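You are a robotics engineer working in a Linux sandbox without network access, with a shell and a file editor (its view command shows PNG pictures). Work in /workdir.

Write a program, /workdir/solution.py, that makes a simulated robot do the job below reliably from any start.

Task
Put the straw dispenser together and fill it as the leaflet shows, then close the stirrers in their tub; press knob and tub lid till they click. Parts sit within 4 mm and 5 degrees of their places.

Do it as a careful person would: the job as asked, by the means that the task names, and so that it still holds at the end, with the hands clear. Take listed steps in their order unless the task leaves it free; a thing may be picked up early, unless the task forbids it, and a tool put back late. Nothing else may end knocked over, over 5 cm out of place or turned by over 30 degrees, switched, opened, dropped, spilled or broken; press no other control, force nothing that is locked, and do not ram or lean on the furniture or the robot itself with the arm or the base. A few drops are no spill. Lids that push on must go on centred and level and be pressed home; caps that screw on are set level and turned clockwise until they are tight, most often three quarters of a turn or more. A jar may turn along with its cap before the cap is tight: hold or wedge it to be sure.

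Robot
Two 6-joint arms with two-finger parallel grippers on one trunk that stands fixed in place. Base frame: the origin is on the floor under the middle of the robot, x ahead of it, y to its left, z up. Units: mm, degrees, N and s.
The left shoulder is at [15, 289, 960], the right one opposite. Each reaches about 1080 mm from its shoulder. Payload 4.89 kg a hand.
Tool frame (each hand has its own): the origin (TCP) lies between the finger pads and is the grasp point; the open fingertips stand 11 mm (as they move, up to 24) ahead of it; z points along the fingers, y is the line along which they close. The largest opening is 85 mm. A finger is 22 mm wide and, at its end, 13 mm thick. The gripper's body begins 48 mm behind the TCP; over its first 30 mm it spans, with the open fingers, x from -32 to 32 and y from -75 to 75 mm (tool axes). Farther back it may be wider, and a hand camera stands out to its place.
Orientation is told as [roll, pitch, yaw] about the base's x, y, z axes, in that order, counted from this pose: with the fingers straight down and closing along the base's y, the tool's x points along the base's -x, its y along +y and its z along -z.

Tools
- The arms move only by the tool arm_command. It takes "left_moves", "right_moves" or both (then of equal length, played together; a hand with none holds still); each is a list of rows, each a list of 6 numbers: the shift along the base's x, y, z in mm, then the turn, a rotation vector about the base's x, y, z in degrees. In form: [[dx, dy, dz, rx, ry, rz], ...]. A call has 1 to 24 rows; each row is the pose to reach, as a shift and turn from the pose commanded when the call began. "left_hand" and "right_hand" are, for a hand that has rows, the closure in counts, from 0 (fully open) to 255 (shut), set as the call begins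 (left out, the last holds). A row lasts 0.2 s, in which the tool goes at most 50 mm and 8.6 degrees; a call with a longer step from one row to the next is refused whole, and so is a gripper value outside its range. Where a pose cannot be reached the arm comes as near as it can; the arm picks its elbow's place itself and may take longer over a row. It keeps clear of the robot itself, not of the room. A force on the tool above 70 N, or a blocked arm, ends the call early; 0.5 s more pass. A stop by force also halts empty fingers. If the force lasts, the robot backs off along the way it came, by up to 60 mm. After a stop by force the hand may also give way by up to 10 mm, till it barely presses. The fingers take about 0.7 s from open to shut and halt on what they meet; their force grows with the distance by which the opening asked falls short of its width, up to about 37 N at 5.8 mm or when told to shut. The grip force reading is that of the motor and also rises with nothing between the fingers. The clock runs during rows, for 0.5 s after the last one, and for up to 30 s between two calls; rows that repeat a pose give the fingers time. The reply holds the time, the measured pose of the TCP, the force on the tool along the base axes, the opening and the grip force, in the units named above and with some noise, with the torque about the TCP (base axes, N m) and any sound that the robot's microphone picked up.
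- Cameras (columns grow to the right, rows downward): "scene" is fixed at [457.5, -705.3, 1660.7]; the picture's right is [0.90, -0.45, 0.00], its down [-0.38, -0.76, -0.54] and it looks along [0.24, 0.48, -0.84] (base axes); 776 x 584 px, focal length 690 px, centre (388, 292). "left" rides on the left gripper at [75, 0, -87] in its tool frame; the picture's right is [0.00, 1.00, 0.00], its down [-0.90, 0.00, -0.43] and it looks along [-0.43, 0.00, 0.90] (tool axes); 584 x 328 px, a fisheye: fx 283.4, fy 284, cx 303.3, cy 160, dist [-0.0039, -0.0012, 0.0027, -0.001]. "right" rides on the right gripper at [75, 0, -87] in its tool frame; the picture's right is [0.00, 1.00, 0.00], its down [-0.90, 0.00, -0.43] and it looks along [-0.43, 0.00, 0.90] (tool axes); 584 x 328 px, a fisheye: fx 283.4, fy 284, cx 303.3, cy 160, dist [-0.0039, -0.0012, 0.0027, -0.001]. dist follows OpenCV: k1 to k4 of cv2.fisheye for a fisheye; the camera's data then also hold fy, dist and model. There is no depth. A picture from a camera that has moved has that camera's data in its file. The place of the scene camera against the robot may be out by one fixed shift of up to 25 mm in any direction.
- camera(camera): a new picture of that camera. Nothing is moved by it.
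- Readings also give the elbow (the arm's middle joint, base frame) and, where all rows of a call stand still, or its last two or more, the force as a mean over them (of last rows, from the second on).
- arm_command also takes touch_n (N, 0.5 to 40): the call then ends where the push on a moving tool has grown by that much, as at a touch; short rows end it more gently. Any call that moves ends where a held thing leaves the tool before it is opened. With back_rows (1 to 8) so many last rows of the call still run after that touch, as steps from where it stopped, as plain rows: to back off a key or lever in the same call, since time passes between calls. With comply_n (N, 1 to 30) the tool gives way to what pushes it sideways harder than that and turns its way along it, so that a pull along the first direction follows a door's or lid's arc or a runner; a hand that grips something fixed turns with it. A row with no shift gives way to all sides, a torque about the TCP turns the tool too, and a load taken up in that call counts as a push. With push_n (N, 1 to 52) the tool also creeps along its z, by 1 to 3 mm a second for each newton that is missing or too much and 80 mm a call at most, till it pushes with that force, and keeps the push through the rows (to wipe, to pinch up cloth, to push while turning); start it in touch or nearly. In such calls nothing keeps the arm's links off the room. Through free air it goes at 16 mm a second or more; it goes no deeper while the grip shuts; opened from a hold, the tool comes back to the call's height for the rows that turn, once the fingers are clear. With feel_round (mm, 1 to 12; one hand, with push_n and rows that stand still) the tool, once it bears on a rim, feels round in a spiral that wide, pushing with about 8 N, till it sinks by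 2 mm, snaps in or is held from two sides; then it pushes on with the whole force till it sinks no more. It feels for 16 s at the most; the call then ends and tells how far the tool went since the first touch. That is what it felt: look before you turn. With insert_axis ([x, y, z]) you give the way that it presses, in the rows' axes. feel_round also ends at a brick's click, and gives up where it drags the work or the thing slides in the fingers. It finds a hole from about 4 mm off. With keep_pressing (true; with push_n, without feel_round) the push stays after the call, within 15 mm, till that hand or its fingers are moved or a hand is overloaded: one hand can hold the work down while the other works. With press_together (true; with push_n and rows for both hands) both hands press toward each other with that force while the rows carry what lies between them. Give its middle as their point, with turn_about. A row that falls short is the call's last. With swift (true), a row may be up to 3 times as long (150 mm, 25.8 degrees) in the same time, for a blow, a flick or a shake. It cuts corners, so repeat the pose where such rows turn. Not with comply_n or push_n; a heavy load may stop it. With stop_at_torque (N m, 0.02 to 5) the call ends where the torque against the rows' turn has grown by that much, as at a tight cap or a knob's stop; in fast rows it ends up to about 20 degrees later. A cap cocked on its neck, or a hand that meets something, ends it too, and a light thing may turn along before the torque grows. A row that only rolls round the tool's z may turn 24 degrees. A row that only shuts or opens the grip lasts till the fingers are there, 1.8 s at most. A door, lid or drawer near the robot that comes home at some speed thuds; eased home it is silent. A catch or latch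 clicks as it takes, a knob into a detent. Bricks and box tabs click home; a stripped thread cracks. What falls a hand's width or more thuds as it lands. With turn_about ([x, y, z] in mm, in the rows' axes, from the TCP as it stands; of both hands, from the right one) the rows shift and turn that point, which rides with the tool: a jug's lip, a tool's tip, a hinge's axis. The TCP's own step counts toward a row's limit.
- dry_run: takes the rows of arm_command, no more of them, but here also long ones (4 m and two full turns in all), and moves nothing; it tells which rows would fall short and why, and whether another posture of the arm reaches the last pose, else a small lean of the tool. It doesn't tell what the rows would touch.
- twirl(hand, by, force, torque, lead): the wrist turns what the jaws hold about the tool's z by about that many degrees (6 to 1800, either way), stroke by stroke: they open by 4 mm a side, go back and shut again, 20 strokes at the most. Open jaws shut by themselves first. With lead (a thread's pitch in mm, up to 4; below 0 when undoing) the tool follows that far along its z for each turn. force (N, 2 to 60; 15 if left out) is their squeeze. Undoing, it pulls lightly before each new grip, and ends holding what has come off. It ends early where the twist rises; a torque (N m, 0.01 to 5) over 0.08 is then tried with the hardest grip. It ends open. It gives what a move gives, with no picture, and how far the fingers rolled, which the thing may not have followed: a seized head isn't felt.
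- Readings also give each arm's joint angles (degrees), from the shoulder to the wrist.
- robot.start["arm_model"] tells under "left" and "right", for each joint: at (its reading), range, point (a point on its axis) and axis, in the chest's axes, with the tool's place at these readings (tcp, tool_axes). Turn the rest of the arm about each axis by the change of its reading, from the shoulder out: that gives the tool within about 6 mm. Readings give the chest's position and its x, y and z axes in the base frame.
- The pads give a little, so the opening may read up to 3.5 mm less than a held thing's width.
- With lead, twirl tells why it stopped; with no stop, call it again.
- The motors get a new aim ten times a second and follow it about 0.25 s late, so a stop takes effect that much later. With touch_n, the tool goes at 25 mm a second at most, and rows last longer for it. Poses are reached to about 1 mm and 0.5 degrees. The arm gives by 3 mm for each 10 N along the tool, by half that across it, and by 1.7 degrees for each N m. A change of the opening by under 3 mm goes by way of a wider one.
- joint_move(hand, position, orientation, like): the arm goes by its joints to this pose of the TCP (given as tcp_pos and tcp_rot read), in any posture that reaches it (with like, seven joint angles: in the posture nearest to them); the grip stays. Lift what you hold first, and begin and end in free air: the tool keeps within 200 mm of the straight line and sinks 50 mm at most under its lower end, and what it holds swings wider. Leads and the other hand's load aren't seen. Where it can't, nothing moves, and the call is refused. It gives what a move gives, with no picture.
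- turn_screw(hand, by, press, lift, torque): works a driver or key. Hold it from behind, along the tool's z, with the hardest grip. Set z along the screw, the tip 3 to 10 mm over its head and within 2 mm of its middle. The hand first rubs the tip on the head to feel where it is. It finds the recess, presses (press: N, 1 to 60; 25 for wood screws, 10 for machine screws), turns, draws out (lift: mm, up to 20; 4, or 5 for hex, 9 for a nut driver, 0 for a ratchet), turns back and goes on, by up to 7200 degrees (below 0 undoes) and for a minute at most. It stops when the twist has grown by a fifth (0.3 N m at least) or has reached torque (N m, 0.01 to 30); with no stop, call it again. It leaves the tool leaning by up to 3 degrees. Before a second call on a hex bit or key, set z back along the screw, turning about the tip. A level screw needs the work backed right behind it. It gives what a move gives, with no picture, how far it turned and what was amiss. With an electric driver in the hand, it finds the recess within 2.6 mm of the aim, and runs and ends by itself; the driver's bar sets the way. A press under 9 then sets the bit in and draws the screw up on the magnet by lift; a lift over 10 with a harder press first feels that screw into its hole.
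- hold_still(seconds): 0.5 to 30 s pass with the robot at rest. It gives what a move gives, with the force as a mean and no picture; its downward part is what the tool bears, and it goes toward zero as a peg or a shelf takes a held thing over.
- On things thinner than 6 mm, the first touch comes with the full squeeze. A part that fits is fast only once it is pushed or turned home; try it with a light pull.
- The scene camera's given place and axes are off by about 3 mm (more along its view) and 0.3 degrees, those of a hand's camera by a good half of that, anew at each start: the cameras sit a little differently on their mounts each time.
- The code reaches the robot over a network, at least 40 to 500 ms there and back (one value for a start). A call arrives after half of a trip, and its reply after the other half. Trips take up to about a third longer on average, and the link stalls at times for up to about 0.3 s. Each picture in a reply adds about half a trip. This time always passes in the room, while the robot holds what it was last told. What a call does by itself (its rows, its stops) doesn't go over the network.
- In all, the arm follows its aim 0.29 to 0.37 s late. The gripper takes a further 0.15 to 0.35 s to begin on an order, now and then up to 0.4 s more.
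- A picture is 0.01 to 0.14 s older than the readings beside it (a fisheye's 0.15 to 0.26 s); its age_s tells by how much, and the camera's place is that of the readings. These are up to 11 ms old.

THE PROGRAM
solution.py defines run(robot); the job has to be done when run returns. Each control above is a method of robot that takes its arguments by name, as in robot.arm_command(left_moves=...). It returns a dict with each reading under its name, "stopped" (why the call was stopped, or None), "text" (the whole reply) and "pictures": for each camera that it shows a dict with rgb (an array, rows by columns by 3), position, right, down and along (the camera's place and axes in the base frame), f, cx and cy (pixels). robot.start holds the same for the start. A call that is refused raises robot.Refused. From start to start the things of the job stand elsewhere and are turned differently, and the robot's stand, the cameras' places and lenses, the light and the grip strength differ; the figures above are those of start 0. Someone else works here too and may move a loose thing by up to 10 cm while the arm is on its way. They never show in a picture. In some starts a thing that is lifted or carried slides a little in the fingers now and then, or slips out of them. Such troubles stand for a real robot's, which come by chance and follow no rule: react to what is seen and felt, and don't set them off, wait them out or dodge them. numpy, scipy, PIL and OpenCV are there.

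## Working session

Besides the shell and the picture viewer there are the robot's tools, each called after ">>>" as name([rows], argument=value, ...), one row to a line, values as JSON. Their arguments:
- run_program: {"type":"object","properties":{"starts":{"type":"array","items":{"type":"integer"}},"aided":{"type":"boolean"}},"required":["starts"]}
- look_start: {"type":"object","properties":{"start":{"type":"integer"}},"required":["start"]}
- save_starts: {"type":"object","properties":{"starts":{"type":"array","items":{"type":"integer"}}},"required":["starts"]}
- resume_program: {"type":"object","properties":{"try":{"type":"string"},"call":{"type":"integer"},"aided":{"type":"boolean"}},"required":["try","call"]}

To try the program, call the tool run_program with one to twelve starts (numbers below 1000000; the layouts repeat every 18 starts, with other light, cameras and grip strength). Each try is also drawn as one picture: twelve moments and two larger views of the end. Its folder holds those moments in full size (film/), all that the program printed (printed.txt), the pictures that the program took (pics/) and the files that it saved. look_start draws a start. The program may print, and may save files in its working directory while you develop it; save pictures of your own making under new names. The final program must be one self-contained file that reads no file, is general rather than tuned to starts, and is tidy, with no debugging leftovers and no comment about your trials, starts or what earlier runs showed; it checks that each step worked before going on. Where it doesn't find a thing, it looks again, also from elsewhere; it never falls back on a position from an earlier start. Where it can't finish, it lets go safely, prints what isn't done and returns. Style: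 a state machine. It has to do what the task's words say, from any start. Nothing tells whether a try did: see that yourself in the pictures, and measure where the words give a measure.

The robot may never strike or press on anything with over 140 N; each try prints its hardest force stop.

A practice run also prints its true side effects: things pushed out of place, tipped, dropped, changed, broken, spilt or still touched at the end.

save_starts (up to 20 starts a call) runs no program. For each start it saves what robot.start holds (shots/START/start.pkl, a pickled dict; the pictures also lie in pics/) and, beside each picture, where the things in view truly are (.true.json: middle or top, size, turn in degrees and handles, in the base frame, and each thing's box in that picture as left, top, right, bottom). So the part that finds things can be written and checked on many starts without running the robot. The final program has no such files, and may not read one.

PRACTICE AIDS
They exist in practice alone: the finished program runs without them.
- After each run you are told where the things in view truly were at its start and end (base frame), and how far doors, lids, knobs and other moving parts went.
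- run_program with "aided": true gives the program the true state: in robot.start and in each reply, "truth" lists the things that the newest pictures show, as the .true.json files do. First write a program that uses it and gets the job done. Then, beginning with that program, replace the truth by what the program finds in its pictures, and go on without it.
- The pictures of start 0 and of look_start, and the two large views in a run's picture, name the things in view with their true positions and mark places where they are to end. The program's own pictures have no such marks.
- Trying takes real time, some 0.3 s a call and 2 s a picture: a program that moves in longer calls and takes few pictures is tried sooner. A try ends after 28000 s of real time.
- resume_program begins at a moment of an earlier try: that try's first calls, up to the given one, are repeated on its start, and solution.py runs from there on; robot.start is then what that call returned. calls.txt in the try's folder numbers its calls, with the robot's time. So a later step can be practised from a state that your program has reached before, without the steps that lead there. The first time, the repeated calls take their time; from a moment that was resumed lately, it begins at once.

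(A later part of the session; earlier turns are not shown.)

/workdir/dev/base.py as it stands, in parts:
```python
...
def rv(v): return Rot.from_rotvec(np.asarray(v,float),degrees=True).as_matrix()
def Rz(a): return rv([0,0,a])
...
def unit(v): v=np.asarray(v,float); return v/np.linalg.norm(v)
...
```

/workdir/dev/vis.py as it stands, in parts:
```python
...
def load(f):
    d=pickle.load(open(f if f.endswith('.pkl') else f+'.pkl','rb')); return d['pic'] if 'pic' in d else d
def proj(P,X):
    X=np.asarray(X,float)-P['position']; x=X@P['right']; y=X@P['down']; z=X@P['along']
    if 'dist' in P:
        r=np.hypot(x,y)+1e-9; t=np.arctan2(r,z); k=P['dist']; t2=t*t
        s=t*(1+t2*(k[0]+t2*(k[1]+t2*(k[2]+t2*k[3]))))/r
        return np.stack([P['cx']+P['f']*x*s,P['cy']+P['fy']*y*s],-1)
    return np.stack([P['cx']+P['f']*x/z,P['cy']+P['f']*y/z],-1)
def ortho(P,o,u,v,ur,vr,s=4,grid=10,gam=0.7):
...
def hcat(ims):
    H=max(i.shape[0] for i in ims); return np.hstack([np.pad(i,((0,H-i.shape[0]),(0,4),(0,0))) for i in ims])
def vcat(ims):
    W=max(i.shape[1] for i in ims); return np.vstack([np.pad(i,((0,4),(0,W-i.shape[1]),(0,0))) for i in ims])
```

```bash
cd /workdir; cat > dev/meas.py <<'EOF'
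# parametric edge bundle adjustment, for measuring parts
import sys; sys.path.insert(0,'/workdir/dev')
from vis import *
from scipy.ndimage import map_coordinates, gaussian_filter
def seg(a,b,n=None):
    a=np.array(a,float);b=np.array(b,float)
    t=np.linspace(0.08,0.92,n)[:,None]; return a+(b-a)*t, np.tile(unit(b-a),(n,1))
def circ(c,r,ax=2,n=40):
    t=np.linspace(0,2*np.pi,n,endpoint=False); u,v=np.eye(3)[(ax+1)%3],np.eye(3)[(ax+2)%3]
    return np.array(c,float)+r*(np.cos(t)[:,None]*u+np.sin(t)[:,None]*v), -np.sin(t)[:,None]*u+np.cos(t)[:,None]*v
def sil(a,b,ra,rb,eye,n):
    a=np.array(a,float);b=np.array(b,float);ax=unit(b-a); e=eye-a; e=e-ax*(e@ax); d=np.linalg.norm(e); e/=d; w=np.cross(ax,e); out=[]
    dr=(rb-ra)/np.linalg.norm(b-a); re=ra+dr*((eye-a)@ax); c=np.clip(re/d,-0.99,0.99); s=np.sqrt(1-c*c)
    for sg in (1,-1): out.append(seg(a+ra*(c*e+sg*s*w),b+rb*(c*e+sg*s*w),n))
    return out
def hit(X,eye,lo,hi):
    d=eye-X; d[np.abs(d)<1e-9]=1e-9
    t0=(np.array(lo)+0.4-X)/d; t1=(np.array(hi)-0.4-X)/d
    tn=np.minimum(t0,t1).max(1); tf=np.maximum(t0,t1).min(1)
    return (tf>np.maximum(tn,0))
def fmask():
    m=np.zeros((328,584),np.uint8)
    for poly in ([[210,198],[182,198],[145,232],[125,252],[85,258],[50,328],[210,328],[200,290],[220,235]],[[395,198],[425,198],[460,235],[480,252],[525,256],[560,328],[400,328],[410,290],[388,235]]):
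        cv2.fillPoly(m,[np.array(poly)],1)
    m[318:]=1; m[:3]=1; yy,xx=np.mgrid[:328,:584]; m[np.hypot(xx-300,yy-160)>275]=1
    return cv2.dilate(m,np.ones((7,7)))>0
FM=fmask()
def cam(P,m):
    R=np.stack([P['right'],P['down'],P['along']],1); Q=dict(P); Q['position']=P['position']+R@m[:3]; R=R@rv(m[3:]); Q['right'],Q['down'],Q['along']=R.T; return Q
def adjust(model,par,sig,pics,o,C,reach=(4,3,2,2,1.5,1.5),mount=None,msig=(2,2,2,.25,.25,.25),out=None,scale=2,cols=3,thr=0.012):
    names=list(par)+['tx','ty','tz','rx','ry','rz']; n=len(names)
    x0=np.r_[[par[k] for k in par],np.zeros(6),np.zeros(6) if mount is None else mount]; x=x0.copy()
    sg=np.r_[[sig.get(k,3) for k in names],msig]
    L=[gaussian_filter(np.log(P['rgb'].astype(float)+10),(0.6,0.6,0)) for P in pics]
    def pts(x,P):
        Q=cam(P,x[n:]); R=C@rv(x[n-3:n]); t=o+C@x[n-6:n-3]; eye=(Q['position']-t)@R
        E,B=model(dict(zip(names,x)),eye); X=np.vstack([e[0] for e in E]); D=np.vstack([e[1] for e in E])
        return proj(Q,X@R.T+t),proj(Q,(X+D*0.1)@R.T+t),X,B,eye
    for k in reach:
        J=[];r=[];ims=[]
        for P,l in zip(pics,L):
            u,u2,X,B,eye=pts(x,P); t=u2-u; tl=np.linalg.norm(t,axis=1); t/=tl[:,None]+1e-9; nn=np.c_[-t[:,1],t[:,0]]
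            v=(u[:,0]>5)&(u[:,0]<579)&(u[:,1]>4)&(u[:,1]<322)&(tl>0.02)
            v[v]=~FM[u[v,1].astype(int),u[v,0].astype(int)]
            if callable(B): v&=~B(X,eye)
            else:
                for b in B: v&=~hit(X,eye,*b)
            s=np.arange(-k-1,k+1.01,0.25); pr=0
            for a in (-1.5,0,1.5):
                q=u[:,None]+s[None,:,None]*nn[:,None]+a*t[:,None]-0.5
                pr=pr+np.stack([map_coordinates(l[...,c],[q[...,1],q[...,0]],order=1,mode='nearest') for c in range(3)],-1)/3
            g=np.linalg.norm(pr[:,4:]-pr[:,:-4],axis=2)/1.73; s=s[2:-2]
            pk=(g[:,1:-1]>=g[:,2:])&(g[:,1:-1]>g[:,:-2])&(g[:,1:-1]>thr)
            sc=np.where(pk,np.sqrt(g[:,1:-1])*np.exp(-0.5*(s[1:-1]/(0.7*k))**2),0); i=sc.argmax(1)+1; ar=np.arange(len(u)); f=v&(sc.max(1)>0)
            a,b,c=g[ar,i-1],g[ar,i],g[ar,i+1]; d=s[i]+0.125*(a-c)/(a-2*b+c-1e-9)
            w=np.minimum(1,b/0.06)**0.5/np.sqrt(1+(d/(0.3*k))**2)/1.0
            Jv=np.zeros((len(u),len(x)))
            for j in range(len(x)):
                if sg[j]>0:
                    xx=x.copy(); xx[j]+=0.01; Jv[:,j]=((pts(xx,P)[0]-u)*nn).sum(1)/0.01
            J.append((Jv*w[:,None])[f]); r.append((d*w)[f])
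            if out:
                im=cv2.resize((255*(P['rgb'][...,::-1]/255.)**0.6).astype(np.uint8),None,fx=scale,fy=scale,interpolation=cv2.INTER_CUBIC)
                for p,ff,dd in zip(u[v],f[v],d[v]): cv2.circle(im,(int(p[0]*scale*8-4),int(p[1]*scale*8-4)),8,(0,255,0) if ff and abs(dd)<0.7 else (0,0,255),-1,cv2.LINE_AA,3)
                ims.append(im[::-1,::-1])
        J=np.vstack(J); r=np.concatenate(r); W=1/np.maximum(sg,1e-4)**2
        H=J.T@J+np.diag(W); x=x+np.linalg.solve(H,J.T@r-W*(x-x0))
    sd=np.sqrt(np.diag(np.linalg.inv(H)))
    print('n',len(r),'rms',r.std().round(2),' '.join(f'{k}={v:.2f}({s:.1f})' for k,v,s,q in zip(names,x,sd,sg) if q>0),'mount',np.round(x[n:],2).tolist())
    if out: cv2.imwrite(out,vcat([hcat(ims[i:i+cols]) for i in range(0,len(ims),cols)]))
    return dict(zip(names,x)),x[n:]
EOF
cat > dev/m_case.py <<'EOF'
from meas import *
par=dict(px=165,py=63,pz=6,xa=-75,xb=-69,xc=155,xd=161,yf=-25.5,yb=57,yi=54.5,top=125,s0=-3,s1=6,sz=40.5,m0=-7,m1=10,mz=117,
  ry=19,rz0=57,rz1=76,rt=6,rx=-131,rcy=15,ro=26.5,ri=23.5,rh=36,c0=-21,c1=-10,cz0=36,cz1=123,cd=4,r0=-59.5,r1=3,rib=8)
par['ringx']=par.pop('rx')
def model(p,eye):
    g=type('P',(),p); E=[]
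    for z in (g.pz,):
        for s in (1,-1): E+=[seg([-g.px,s*g.py,z],[g.px,s*g.py,z],50),seg([s*g.px,-g.py,z],[s*g.px,g.py,z],20)]
    B=[([-g.px,-g.py,0],[g.px,g.py,g.pz]),([g.xa,g.yi,0],[g.xd,g.yb,g.top])]
    for x0,x1 in ((g.xa,g.xb),(g.xc,g.xd)):
        B+=[([x0,g.yf,0],[x1,g.s0,g.top-2]),([x0,g.s1,0],[x1,g.yb,g.top]),([x0,g.yf,0],[x1,g.yb,g.sz])]
        for x in (x0,x1):
            E+=[seg([x,g.m1,g.top],[x,g.yi,g.top],10),seg([x,g.yf+2,g.top],[x,g.m0,g.top],5),seg([x,g.yf,g.pz],[x,g.yf,g.top],20),seg([x,g.s0,g.sz],[x,g.s0,g.mz],12),seg([x,g.s1,g.sz],[x,g.s1,g.mz],12),seg([x,g.s0,g.sz],[x,g.s1,g.sz],3),seg([x,g.yf,g.pz],[x,g.yi,g.pz],10)]
        E+=[seg([x0,y,g.top],[x1,y,g.top],3) for y in (g.m0,g.m1)]
    E+=[seg([x,g.yb,g.pz],[x,g.yb,g.top],15) for x in (g.xa,g.xd)]
    E+=[seg([g.xb,y,g.top],[g.xc,y,g.top],30) for y in (g.yi,g.yb)]
    E+=[seg([g.xb,g.ry,g.rz0],[g.xc,g.ry,g.rz0],30),seg([g.xb,g.yi,g.rz1],[g.xc,g.yi,g.rz1],30)]
    E+=[seg([x,g.ry,g.rz0],[x,g.yi,g.rz1],10) for x in (g.xb,g.xc)]
    for i in range(6): 
        y=g.ry+(g.yi-g.ry)*i/6; z=g.rz0+(g.rz1-g.rz0)*i/6; B.append(([g.xb,y+1,z-4],[g.xc,y+8,z]))
    E+=[circ([g.ringx,g.rcy,g.rh],g.ro),circ([g.ringx,g.rcy,g.rh],g.ri)]
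    if np.hypot(eye[0]-g.ringx,eye[1]-g.rcy)>35: E+=sil([g.ringx,g.rcy,g.pz],[g.ringx,g.rcy,g.rh],g.ro,g.ro,eye,6)
    for x,s in ((g.xb,1),(g.xc,-1)):
        B.append(([min(x,x+s*g.cd),g.c0,g.cz0],[max(x,x+s*g.cd),g.c1,g.cz1]))
        for y,sy in ((g.c0,-1),(g.c1,1)):
            E.append(seg([x+(0 if (eye[1]-y)*sy>0 else s*g.cd),y,g.cz0],[x+(0 if (eye[1]-y)*sy>0 else s*g.cd),y,g.cz1],14))
    return E,B
d='/workdir/runs/004_start4/'
pics=[load(d+n) for n in 'top top2 topk topr ink inr outk front frontk frontr'.split()]
sig=dict(tz=0.01,rx=0.01,ry=3,rz=1,px=0.3,py=0.3,top=0.3)
par['rampy']=par.pop('ry'); par['ramp0']=par.pop('rz0'); par['ramp1']=par.pop('rz1')
def model2(p,eye): return model(dict(p,ry=p['rampy'],rz0=p['ramp0'],rz1=p['ramp1']),eye)
sig['ry']=0.01
adjust(model2,par,sig,pics,np.array([620,-68,740.]),Rz(-173),out='/workdir/v/a.png',scale=1.25)
EOF
cd dev; time python3 m_case.py
```

```text
n 3832 rms 0.27 px=165.25(0.2) py=62.49(0.2) pz=5.88(0.1) xa=-74.17(0.2) xb=-68.38(0.2) xc=155.50(0.2) xd=161.72(0.2) yf=-27.07(0.2) yb=55.56(0.2) yi=53.24(0.2) top=124.39(0.1) s0=-4.00(0.2) s1=5.10(0.2) sz=40.46(0.3) m0=-8.06(0.2) m1=8.81(0.2) mz=117.00(3.0) rt=6.00(3.0) rcy=13.31(0.2) ro=25.19(0.1) ri=24.18(0.1) rh=36.53(0.2) c0=-22.70(0.2) c1=-11.36(0.2) cz0=36.00(3.0) cz1=123.00(3.0) cd=3.64(0.2) r0=-59.50(3.0) r1=3.00(3.0) rib=8.00(3.0) ringx=-130.69(0.2) rampy=16.78(0.2) ramp0=56.83(0.1) ramp1=77.90(0.1) tx=-0.09(0.2) ty=0.70(0.2) tz=-0.00(0.0) rx=-0.00(0.0) ry=-0.00(0.0) rz=0.09(0.0) mount [1.0, -1.58, -0.35, -0.11, -0.21, 0.22]
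real	0m8.325s
user	0m8.165s
sys	0m0.863s
```

```bash
cd /workdir/dev; python3 - <<'EOF'
s=open('m_case.py').read()
s=s.replace("adjust(model2,par","par.update(xa=-74.2,xb=-68.4,xc=155.5,xd=161.7,yf=-27,yb=55.6,yi=53.2,s0=-4,s1=5,m0=-8,m1=9,rcy=13.5,ro=26,ri=22.8,c0=-22.7,c1=-11.4,rampy=16.8,ramp1=78)\nadjust(model2,par").replace("out='/workdir/v/a.png',scale=1.25)","out='/workdir/v/a.png',scale=1.25,mount=np.array([1.0, -1.58, -0.35, -0.11, -0.21, 0.22]),reach=(2,2,1.5,1.5))").replace("'top top2 topk topr ink inr outk front frontk frontr'","'top top2 topk topr ink inr outk front frontr'")
open('m_case.py','w').write(s)
EOF
python3 m_case.py
```

```text
n 3549 rms 0.27 px=165.16(0.2) py=62.55(0.2) pz=6.10(0.1) xa=-74.10(0.2) xb=-68.32(0.2) xc=155.61(0.2) xd=161.65(0.2) yf=-27.02(0.2) yb=55.51(0.2) yi=53.28(0.2) top=124.45(0.1) s0=-3.93(0.2) s1=5.16(0.2) sz=40.40(0.3) m0=-8.01(0.2) m1=8.90(0.2) mz=117.00(3.0) rt=6.00(3.0) rcy=12.76(0.2) ro=25.06(0.1) ri=23.05(0.1) rh=36.84(0.2) c0=-22.64(0.2) c1=-11.29(0.2) cz0=36.00(3.0) cz1=123.00(3.0) cd=3.67(0.2) r0=-59.50(3.0) r1=3.00(3.0) rib=8.00(3.0) ringx=-130.46(0.2) rampy=16.82(0.2) ramp0=56.74(0.1) ramp1=77.75(0.1) tx=-0.16(0.2) ty=0.62(0.2) tz=-0.00(0.0) rx=0.00(0.0) ry=-0.00(0.0) rz=0.07(0.0) mount [1.06, -1.5, -0.24, -0.08, -0.23, 0.24]
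```

View /workdir/v/a.png

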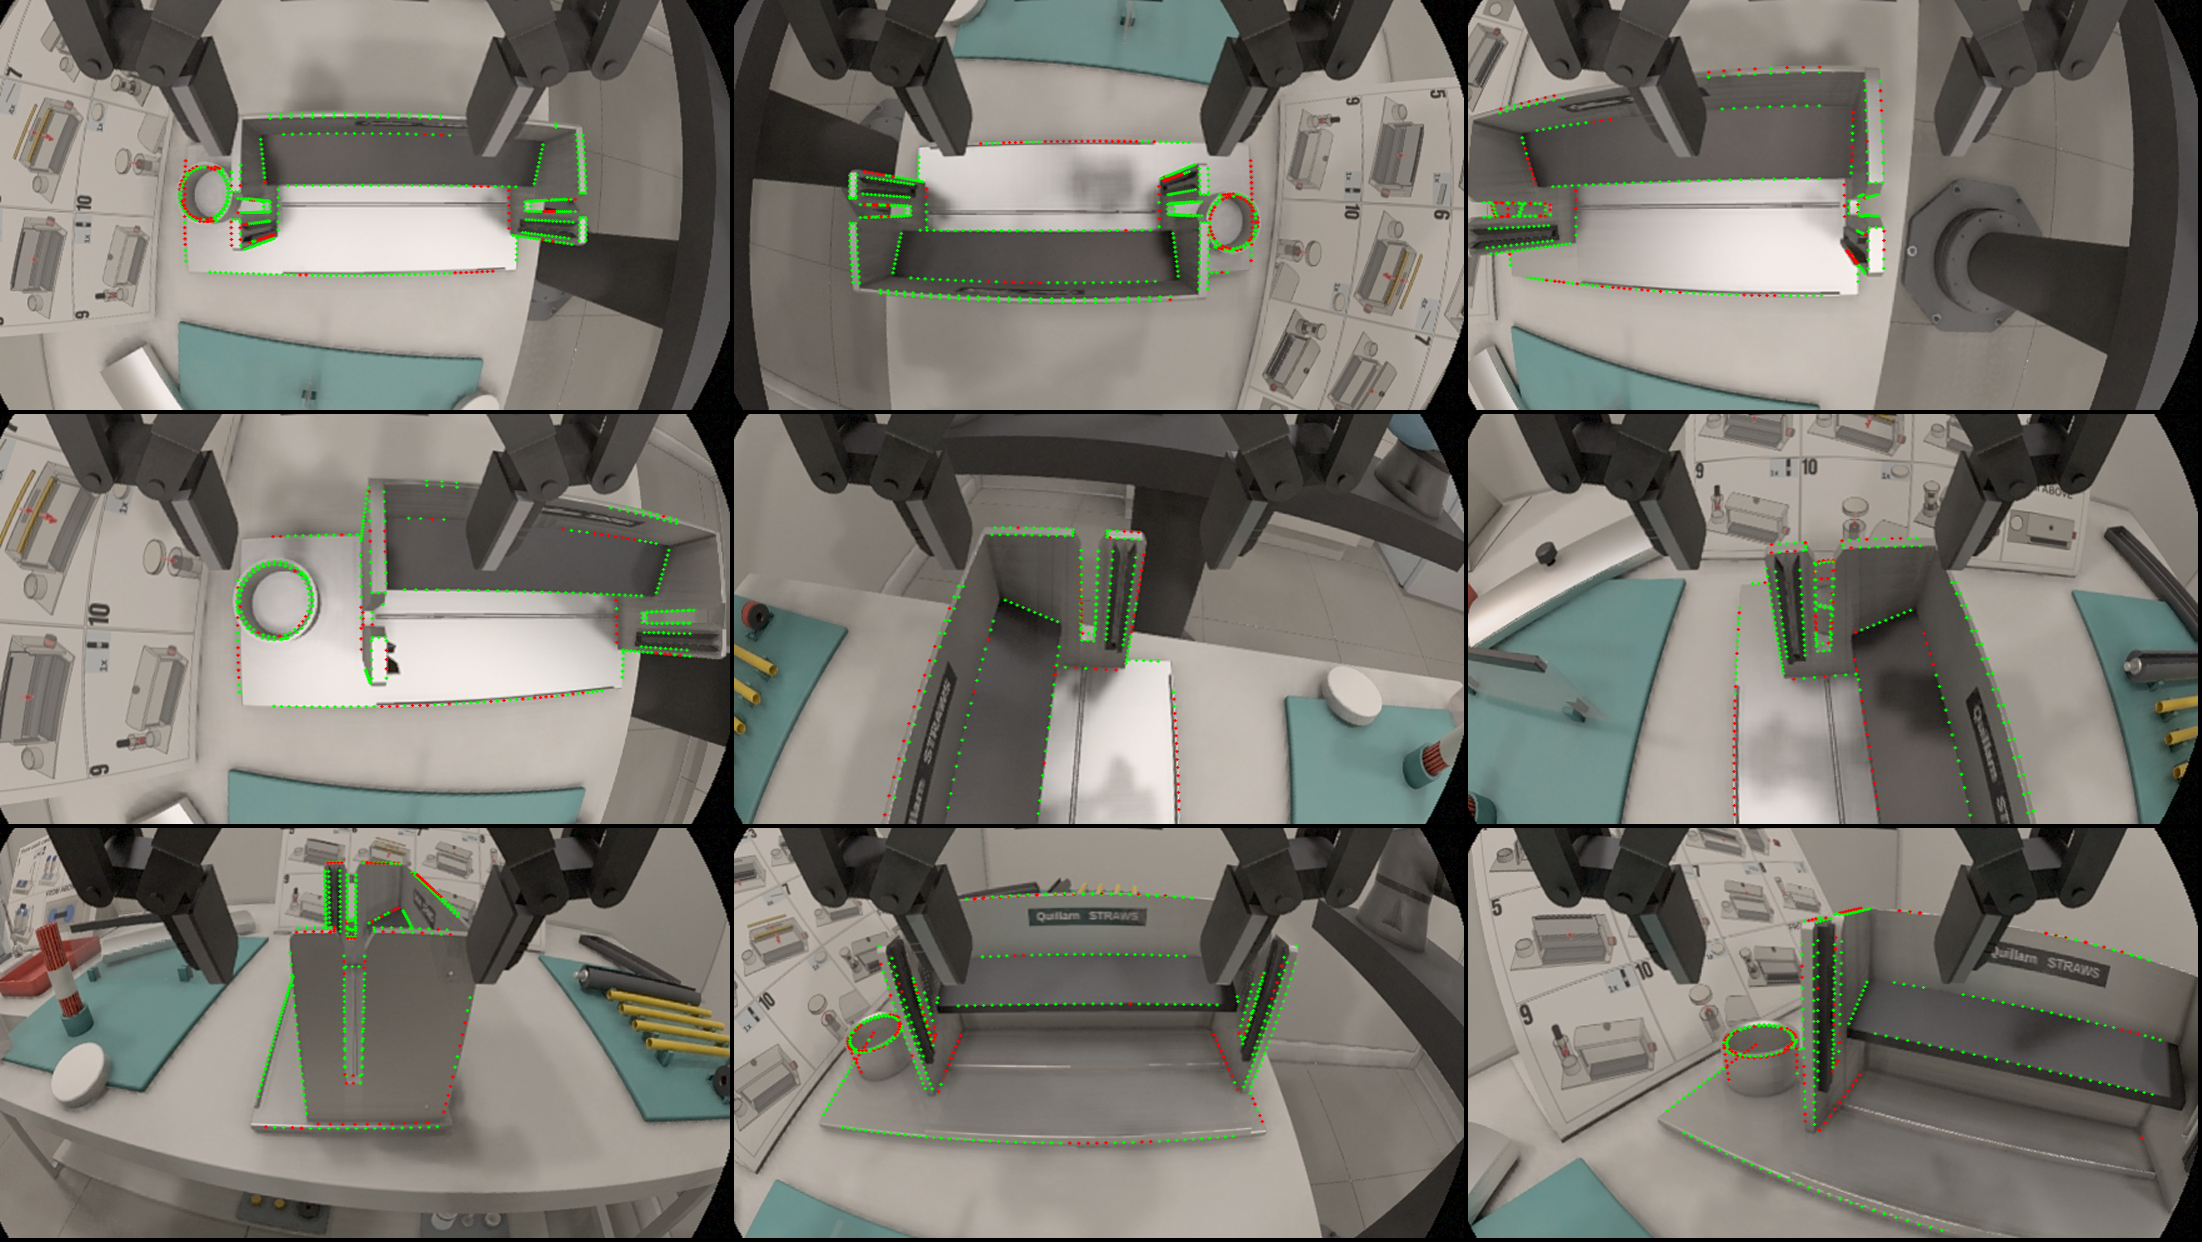

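```bash
cd /workdir/dev; sed -i 's/L=\[gaussian_filter(np.log(P\[.rgb.\].astype(float)+10),(0.6,0.6,0)) for P in pics\]/L=[gaussian_filter(P["rgb"].astype(float)\/90,(0.6,0.6,0)) for P in pics]/' meas.py
sed -i 's/rcy=13.5,ro=26,ri=22.8/rcy=14.5,ro=26.3,ri=24.2,ringx=-129.3,rh=36.5/' m_case.py; python3 m_case.py
cat > m_parts.py <<'EOF'
from meas import *
d='/workdir/runs/005_start4/'
MR=np.array([1.06, -1.5, -0.24, -0.08, -0.23, 0.24]); tight=(.1,.1,.1,.02,.02,.02)
L=lambda s:[load(d+n) for n in s.split()]
def O(P,m,*a,**k): return ortho(cam(P,m),*a,**k)
C=Rz(-91); ex,ey,ez=C.T
r=np.array([681,-457,766.]); k=np.array([499,-453,765.])
A=[hcat([O(load(d+'rtopL'),MR,r,ex,ey,(-140,-90),(-25,25),8),O(load(d+'rtopR'),MR,r,ex,ey,(85,135),(-25,25),8),O(load(d+'ktop'),MR,k,ex,ey,(-25,25),(-25,25),8),O(load(d+'kL'),MR,k-ex*12,ey,ez,(-25,25),(-25,25),8),O(load(d+'rR'),MR,r+ex*104,ey,ez,(-25,25),(-25,25),8)])]
w=np.array([640,205,748.]); Z=np.zeros(6); C=Rz(-90); ex,ey,ez=C.T
c=np.array([787,230,748.]); cx,cy,cz=Rz(128).T
A.append(hcat([O(load(d+'wside'),Z,w,ex,ez,(-130,130),(-10,95),4),O(load(d+'cend'),Z,c+cx*121,cy,cz,(-60,60),(-10,60),6)]))
cv2.imwrite('../v/a.png',vcat(A))
def roller(p,eye):
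    g=type('P',(),p); E=sil([-g.L,0,0],[g.L,0,0],g.r,g.r,eye,40)+sil([g.L+4,0,0],[g.b,0,0],g.a,g.a,eye,6)+sil([g.e,0,0],[-g.L-3,0,0],g.a,g.a,eye,4)
    for x,rr in ((-g.L,g.r),(g.L,g.r),(g.b,g.a),(g.e,g.a)):
        X,D=circ([x,0,0],rr,0,24); k=(abs(X[:,1])>0.45*rr) if rr>10 else np.ones(24,bool); E.append((X[k],D[k]))
    def B(X,eye):
        n=X*[0,1,1]; face=((eye-X)*n).sum(1)<-0.02*np.linalg.norm(n,axis=1)*np.linalg.norm(eye-X,axis=1)
        return face&~((eye[0]-X[:,0])*np.sign(X[:,0])>5)
    return E,B
adjust(roller,dict(L=110,r=15,a=4,b=134,e=-122),dict(rx=0.01),L('rtop rtopL rtopR rL rR'),r-Rz(-91)[:,0]*6,Rz(-91),mount=MR,msig=tight)
def knob(p,eye):
    g=type('P',(),p); E=sil([-g.L,0,0],[g.L,0,0],g.r,g.r,eye,10)+[circ([x,0,0],g.r,0,30) for x in (-g.L,g.L,g.a,g.b)]
    if eye[0]<-20:E.append(circ([-g.L,0,0],g.h,0,12))
    else: E.append((np.full((12,3),999.),np.ones((12,3))))
    def B(X,eye):
        n=X*[0,1,1]; face=((eye-X)*n).sum(1)<-0.02*np.linalg.norm(n,axis=1)*np.linalg.norm(eye-X,axis=1)
        return face&~(((eye[0]-X[:,0])*np.sign(X[:,0])>5)&(abs(X[:,0])>10))
    return E,B
adjust(knob,dict(L=12,r=15,a=-7,b=7,h=5),dict(rx=0.01),L('ktop kL kR rL'),k,Rz(-91),mount=MR,msig=tight)
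EOF
python3 m_parts.py
```

```text
n 3471 rms 0.27 px=165.14(0.1) py=62.58(0.2) pz=6.18(0.1) xa=-73.95(0.2) xb=-68.32(0.2) xc=155.86(0.2) xd=161.65(0.2) yf=-27.16(0.2) yb=55.56(0.2) yi=53.41(0.2) top=124.55(0.1) s0=-3.76(0.2) s1=5.15(0.2) sz=40.40(0.3) m0=-8.06(0.2) m1=9.03(0.2) mz=117.00(3.0) rt=6.00(3.0) rcy=13.68(0.2) ro=26.00(0.1) ri=24.14(0.1) rh=37.03(0.2) c0=-22.69(0.2) c1=-11.12(0.2) cz0=36.00(3.0) cz1=123.00(3.0) cd=3.87(0.2) r0=-59.50(3.0) r1=3.00(3.0) rib=8.00(3.0) ringx=-129.21(0.2) rampy=16.66(0.2) ramp0=56.95(0.1) ramp1=77.79(0.2) tx=-0.27(0.2) ty=0.56(0.2) tz=-0.00(0.0) rx=0.00(0.0) ry=0.00(0.0) rz=0.07(0.0) mount [1.1, -1.5, -0.37, -0.08, -0.23, 0.24]
n 602 rms 0.28 L=108.71(0.2) r=14.77(0.1) a=3.91(0.1) b=133.52(0.3) e=-121.34(0.3) tx=-0.05(0.3) ty=-0.54(0.1) tz=1.13(0.2) rx=0.00(0.0) ry=-0.03(0.1) rz=-0.12(0.0) mount [1.15, -1.57, -0.27, -0.08, -0.22, 0.23]
n 313 rms 0.24 L=10.89(0.1) r=14.99(0.1) a=-5.99(0.2) b=7.98(0.2) h=5.19(0.2) tx=-0.61(0.1) ty=-0.66(0.1) tz=-0.66(0.1) rx=0.00(0.0) ry=-0.23(0.4) rz=-0.12(0.3) mount [1.12, -1.48, -0.25, -0.08, -0.22, 0.24]
```

View /workdir/v/a.png

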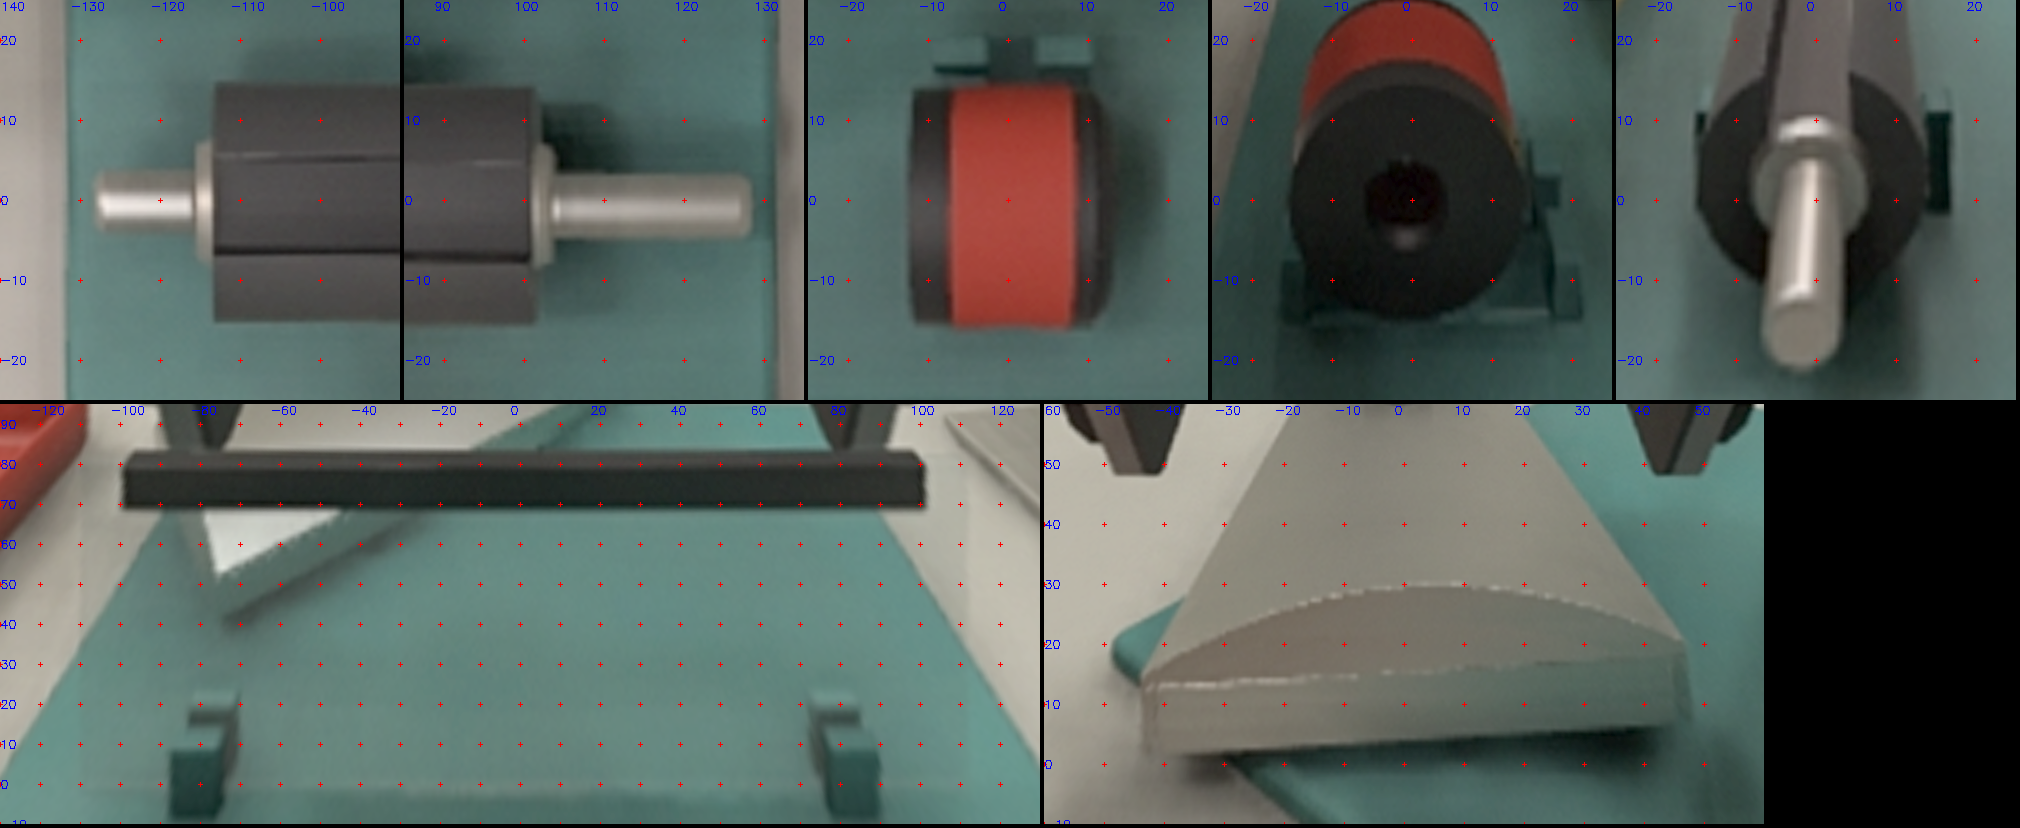

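```bash
cd /workdir/dev; cat > m_parts2.py <<'EOF'
from meas import *
d='/workdir/runs/005_start4/'
MR=np.array([1.06, -1.5, -0.24, -0.08, -0.23, 0.24]); tight=(.1,.1,.1,.02,.02,.02)
L=lambda s:[load(d+n) for n in s.split()]
def box(x,y,z0,z1,eye,n=30):
    E=[]
    for z,sz in ((z0,-1),(z1,1)):
        for s in (1,-1):
            for e,v in ((seg([-x,s*y,z],[x,s*y,z],n),(eye[1]*s>y)!=((eye[2]-z)*sz>0)),(seg([s*x,-y,z],[s*x,y,z],5),(eye[0]*s>x)!=((eye[2]-z)*sz>0))):
                E.append(e if v else (e[0]*0+9999,e[1]))
    return E
def win(p,eye):
    g=type('P',(),p); return box(g.x,g.y,g.z0,83,eye),[]
_,ML=adjust(win,dict(x=100,y=3,z0=71),dict(rx=.01,ry=.01,tz=.1,tx=.5,ty=.5,rz=.3),L('wside wtop wend ctop'),np.array([640,205,748.]),Rz(-90))
def cover(p,eye):
    g=type('P',(),p); E=[]
    for s in (1,-1):
        E.append(seg([-g.x,s*g.y,0 if eye[1]*s>g.y else g.h],[g.x,s*g.y,0 if eye[1]*s>g.y else g.h],30))
        y=np.linspace(-.9,.9,15); E.append((np.c_[y*0+s*g.x,y*g.y,g.a-(g.a-g.h)*y*y],np.c_[y*0,y*0+g.y,-2*y*(g.a-g.h)]/g.y))
        e=seg([s*g.x,-g.y,0],[s*g.x,g.y,0],12); E.append(e if eye[0]*s>g.x else (e[0]*0+9999,e[1]))
    E+=sil([g.kx,g.ky,g.k0],[g.kx,g.ky,g.k1],g.r,g.r,eye,4) if np.hypot(*eye[:2])>20 else []
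    X,D=circ([g.kx,g.ky,g.k1],g.r,2,24); E.append((X,D))
    X,D=circ([g.kx,g.ky,g.k0],g.r,2,24); X[(X[:,:2]*(eye-X)[:,:2]).sum(1)<0]=9999; E.append((X,D))
    return E,[]
adjust(cover,dict(x=121.5,y=46,h=11,a=26,kx=0,ky=0,k0=35,k1=46,r=11),dict(x=.3,y=.3,k1=.2),L('ctop cend wside wend'),np.array([787,230,748.]),Rz(128)@rv([2.5,2.2,0]),reach=(6,5,4,3,2,2,1.5),mount=ML,msig=(.5,.5,.5,.1,.1,.1),out='../v/a.png',scale=1.5,cols=2)
def tub(p,eye):
    g=type('P',(),p); E=[circ([0,0,118],g.r),circ([0,0,0],g.r0)]
    if np.hypot(*eye[:2])>60: E+=sil([0,0,0],[0,0,112],g.r0,g.r1,eye,25)
    return E,[]
adjust(tub,dict(r=26,r0=21,r1=25),dict(rx=.01,ry=.01,tz=.1),L('tubtop wend wside lid'),np.array([470,311,748.]),Rz(0),mount=ML,msig=(.5,.5,.5,.1,.1,.1))
def tro(p,eye):
    g=type('P',(),p); E=[]
    for s in (1,-1):
        a=eye[1]*s>g.y+20; b=eye[0]*s>g.x+20
        E.append(seg([-g.x,s*(g.y0 if a else g.y),0 if a else 17],[g.x,s*(g.y0 if a else g.y),0 if a else 17],30))
        E.append(seg([s*(g.x0 if b else g.x),-g.y,0 if b else 17],[s*(g.x0 if b else g.x),g.y,0 if b else 17],10))
    return E,[]
adjust(tro,dict(x=104,y=29,x0=103,y0=28),{},L('ttop tside rR rL'),np.array([825,-519,745.5]),Rz(-160)@rv([0,-3,0]),reach=(6,5,4,3,2,2,1.5),mount=MR,msig=tight)
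def O(P,m,*a,**k): return ortho(cam(P,m),*a,**k)
ex,ey,ez=Rz(-160).T; cx,cy,cz=Rz(-173).T; o=np.array([620,-68,740.])+.6*cy-.2*cx
A=hcat([O(load(d+'ttop'),MR,np.array([825,-519,763.]),ex,ey,(70,115),(-35,35),7,gam=.4),O(load('/workdir/runs/004_start4/topr'),MR,o+cz*8,cx,cy,(-75,-45),(-68,10),7),O(load('/workdir/runs/004_start4/topr'),MR,o+cz*122,cx,cy,(-80,-55),(-30,0),14),O(load('/workdir/runs/004_start4/inr'),MR,o-cx*65,cy,cz,(-30,15),(100,130),10,gam=.5),O(load(d+'lid'),ML,np.array([462,137,753.]),[0,-1,0],[0,0,1],(-40,40),(-30,25),6)])
cv2.imwrite('../v/a.png',vcat([cv2.imread('../v/a.png')[:492],A]))
EOF
python3 m_parts2.py
```

```text
n 219 rms 0.2 x=99.39(0.3) y=2.89(0.1) z0=72.06(0.3) tx=-0.02(0.3) ty=0.35(0.3) tz=-0.04(0.1) rx=-0.00(0.0) ry=-0.00(0.0) rz=0.11(0.2) mount [1.14, 0.59, -1.59, -0.09, -0.04, 0.01]
n 439 rms 0.29 x=121.71(0.2) y=46.17(0.2) h=13.95(0.5) a=24.73(0.4) kx=-3.69(0.3) ky=-0.71(0.3) k0=34.83(0.4) k1=46.03(0.2) r=11.72(0.1) tx=3.06(0.3) ty=1.48(0.3) tz=-1.07(0.5) rx=-0.03(0.4) ry=-2.43(0.1) rz=-0.29(0.1) mount [1.36, 0.55, -1.54, -0.17, -0.04, 0.03]
n 259 rms 0.27 r=25.75(0.1) r0=20.63(0.1) r1=25.16(0.2) tx=-0.77(0.2) ty=-0.54(0.2) tz=0.02(0.1) rx=-0.00(0.0) ry=-0.00(0.0) rz=0.00(3.0) mount [0.79, 0.15, -1.9, -0.0, -0.03, 0.02]
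n 249 rms 0.24 x=103.05(0.2) y=27.44(0.1) x0=101.58(0.6) y0=27.31(0.2) tx=1.06(0.2) ty=-0.10(0.1) tz=0.02(0.2) rx=-1.14(0.3) ry=-0.00(0.1) rz=0.34(0.1) mount [1.06, -1.45, -0.24, -0.09, -0.23, 0.23]
```

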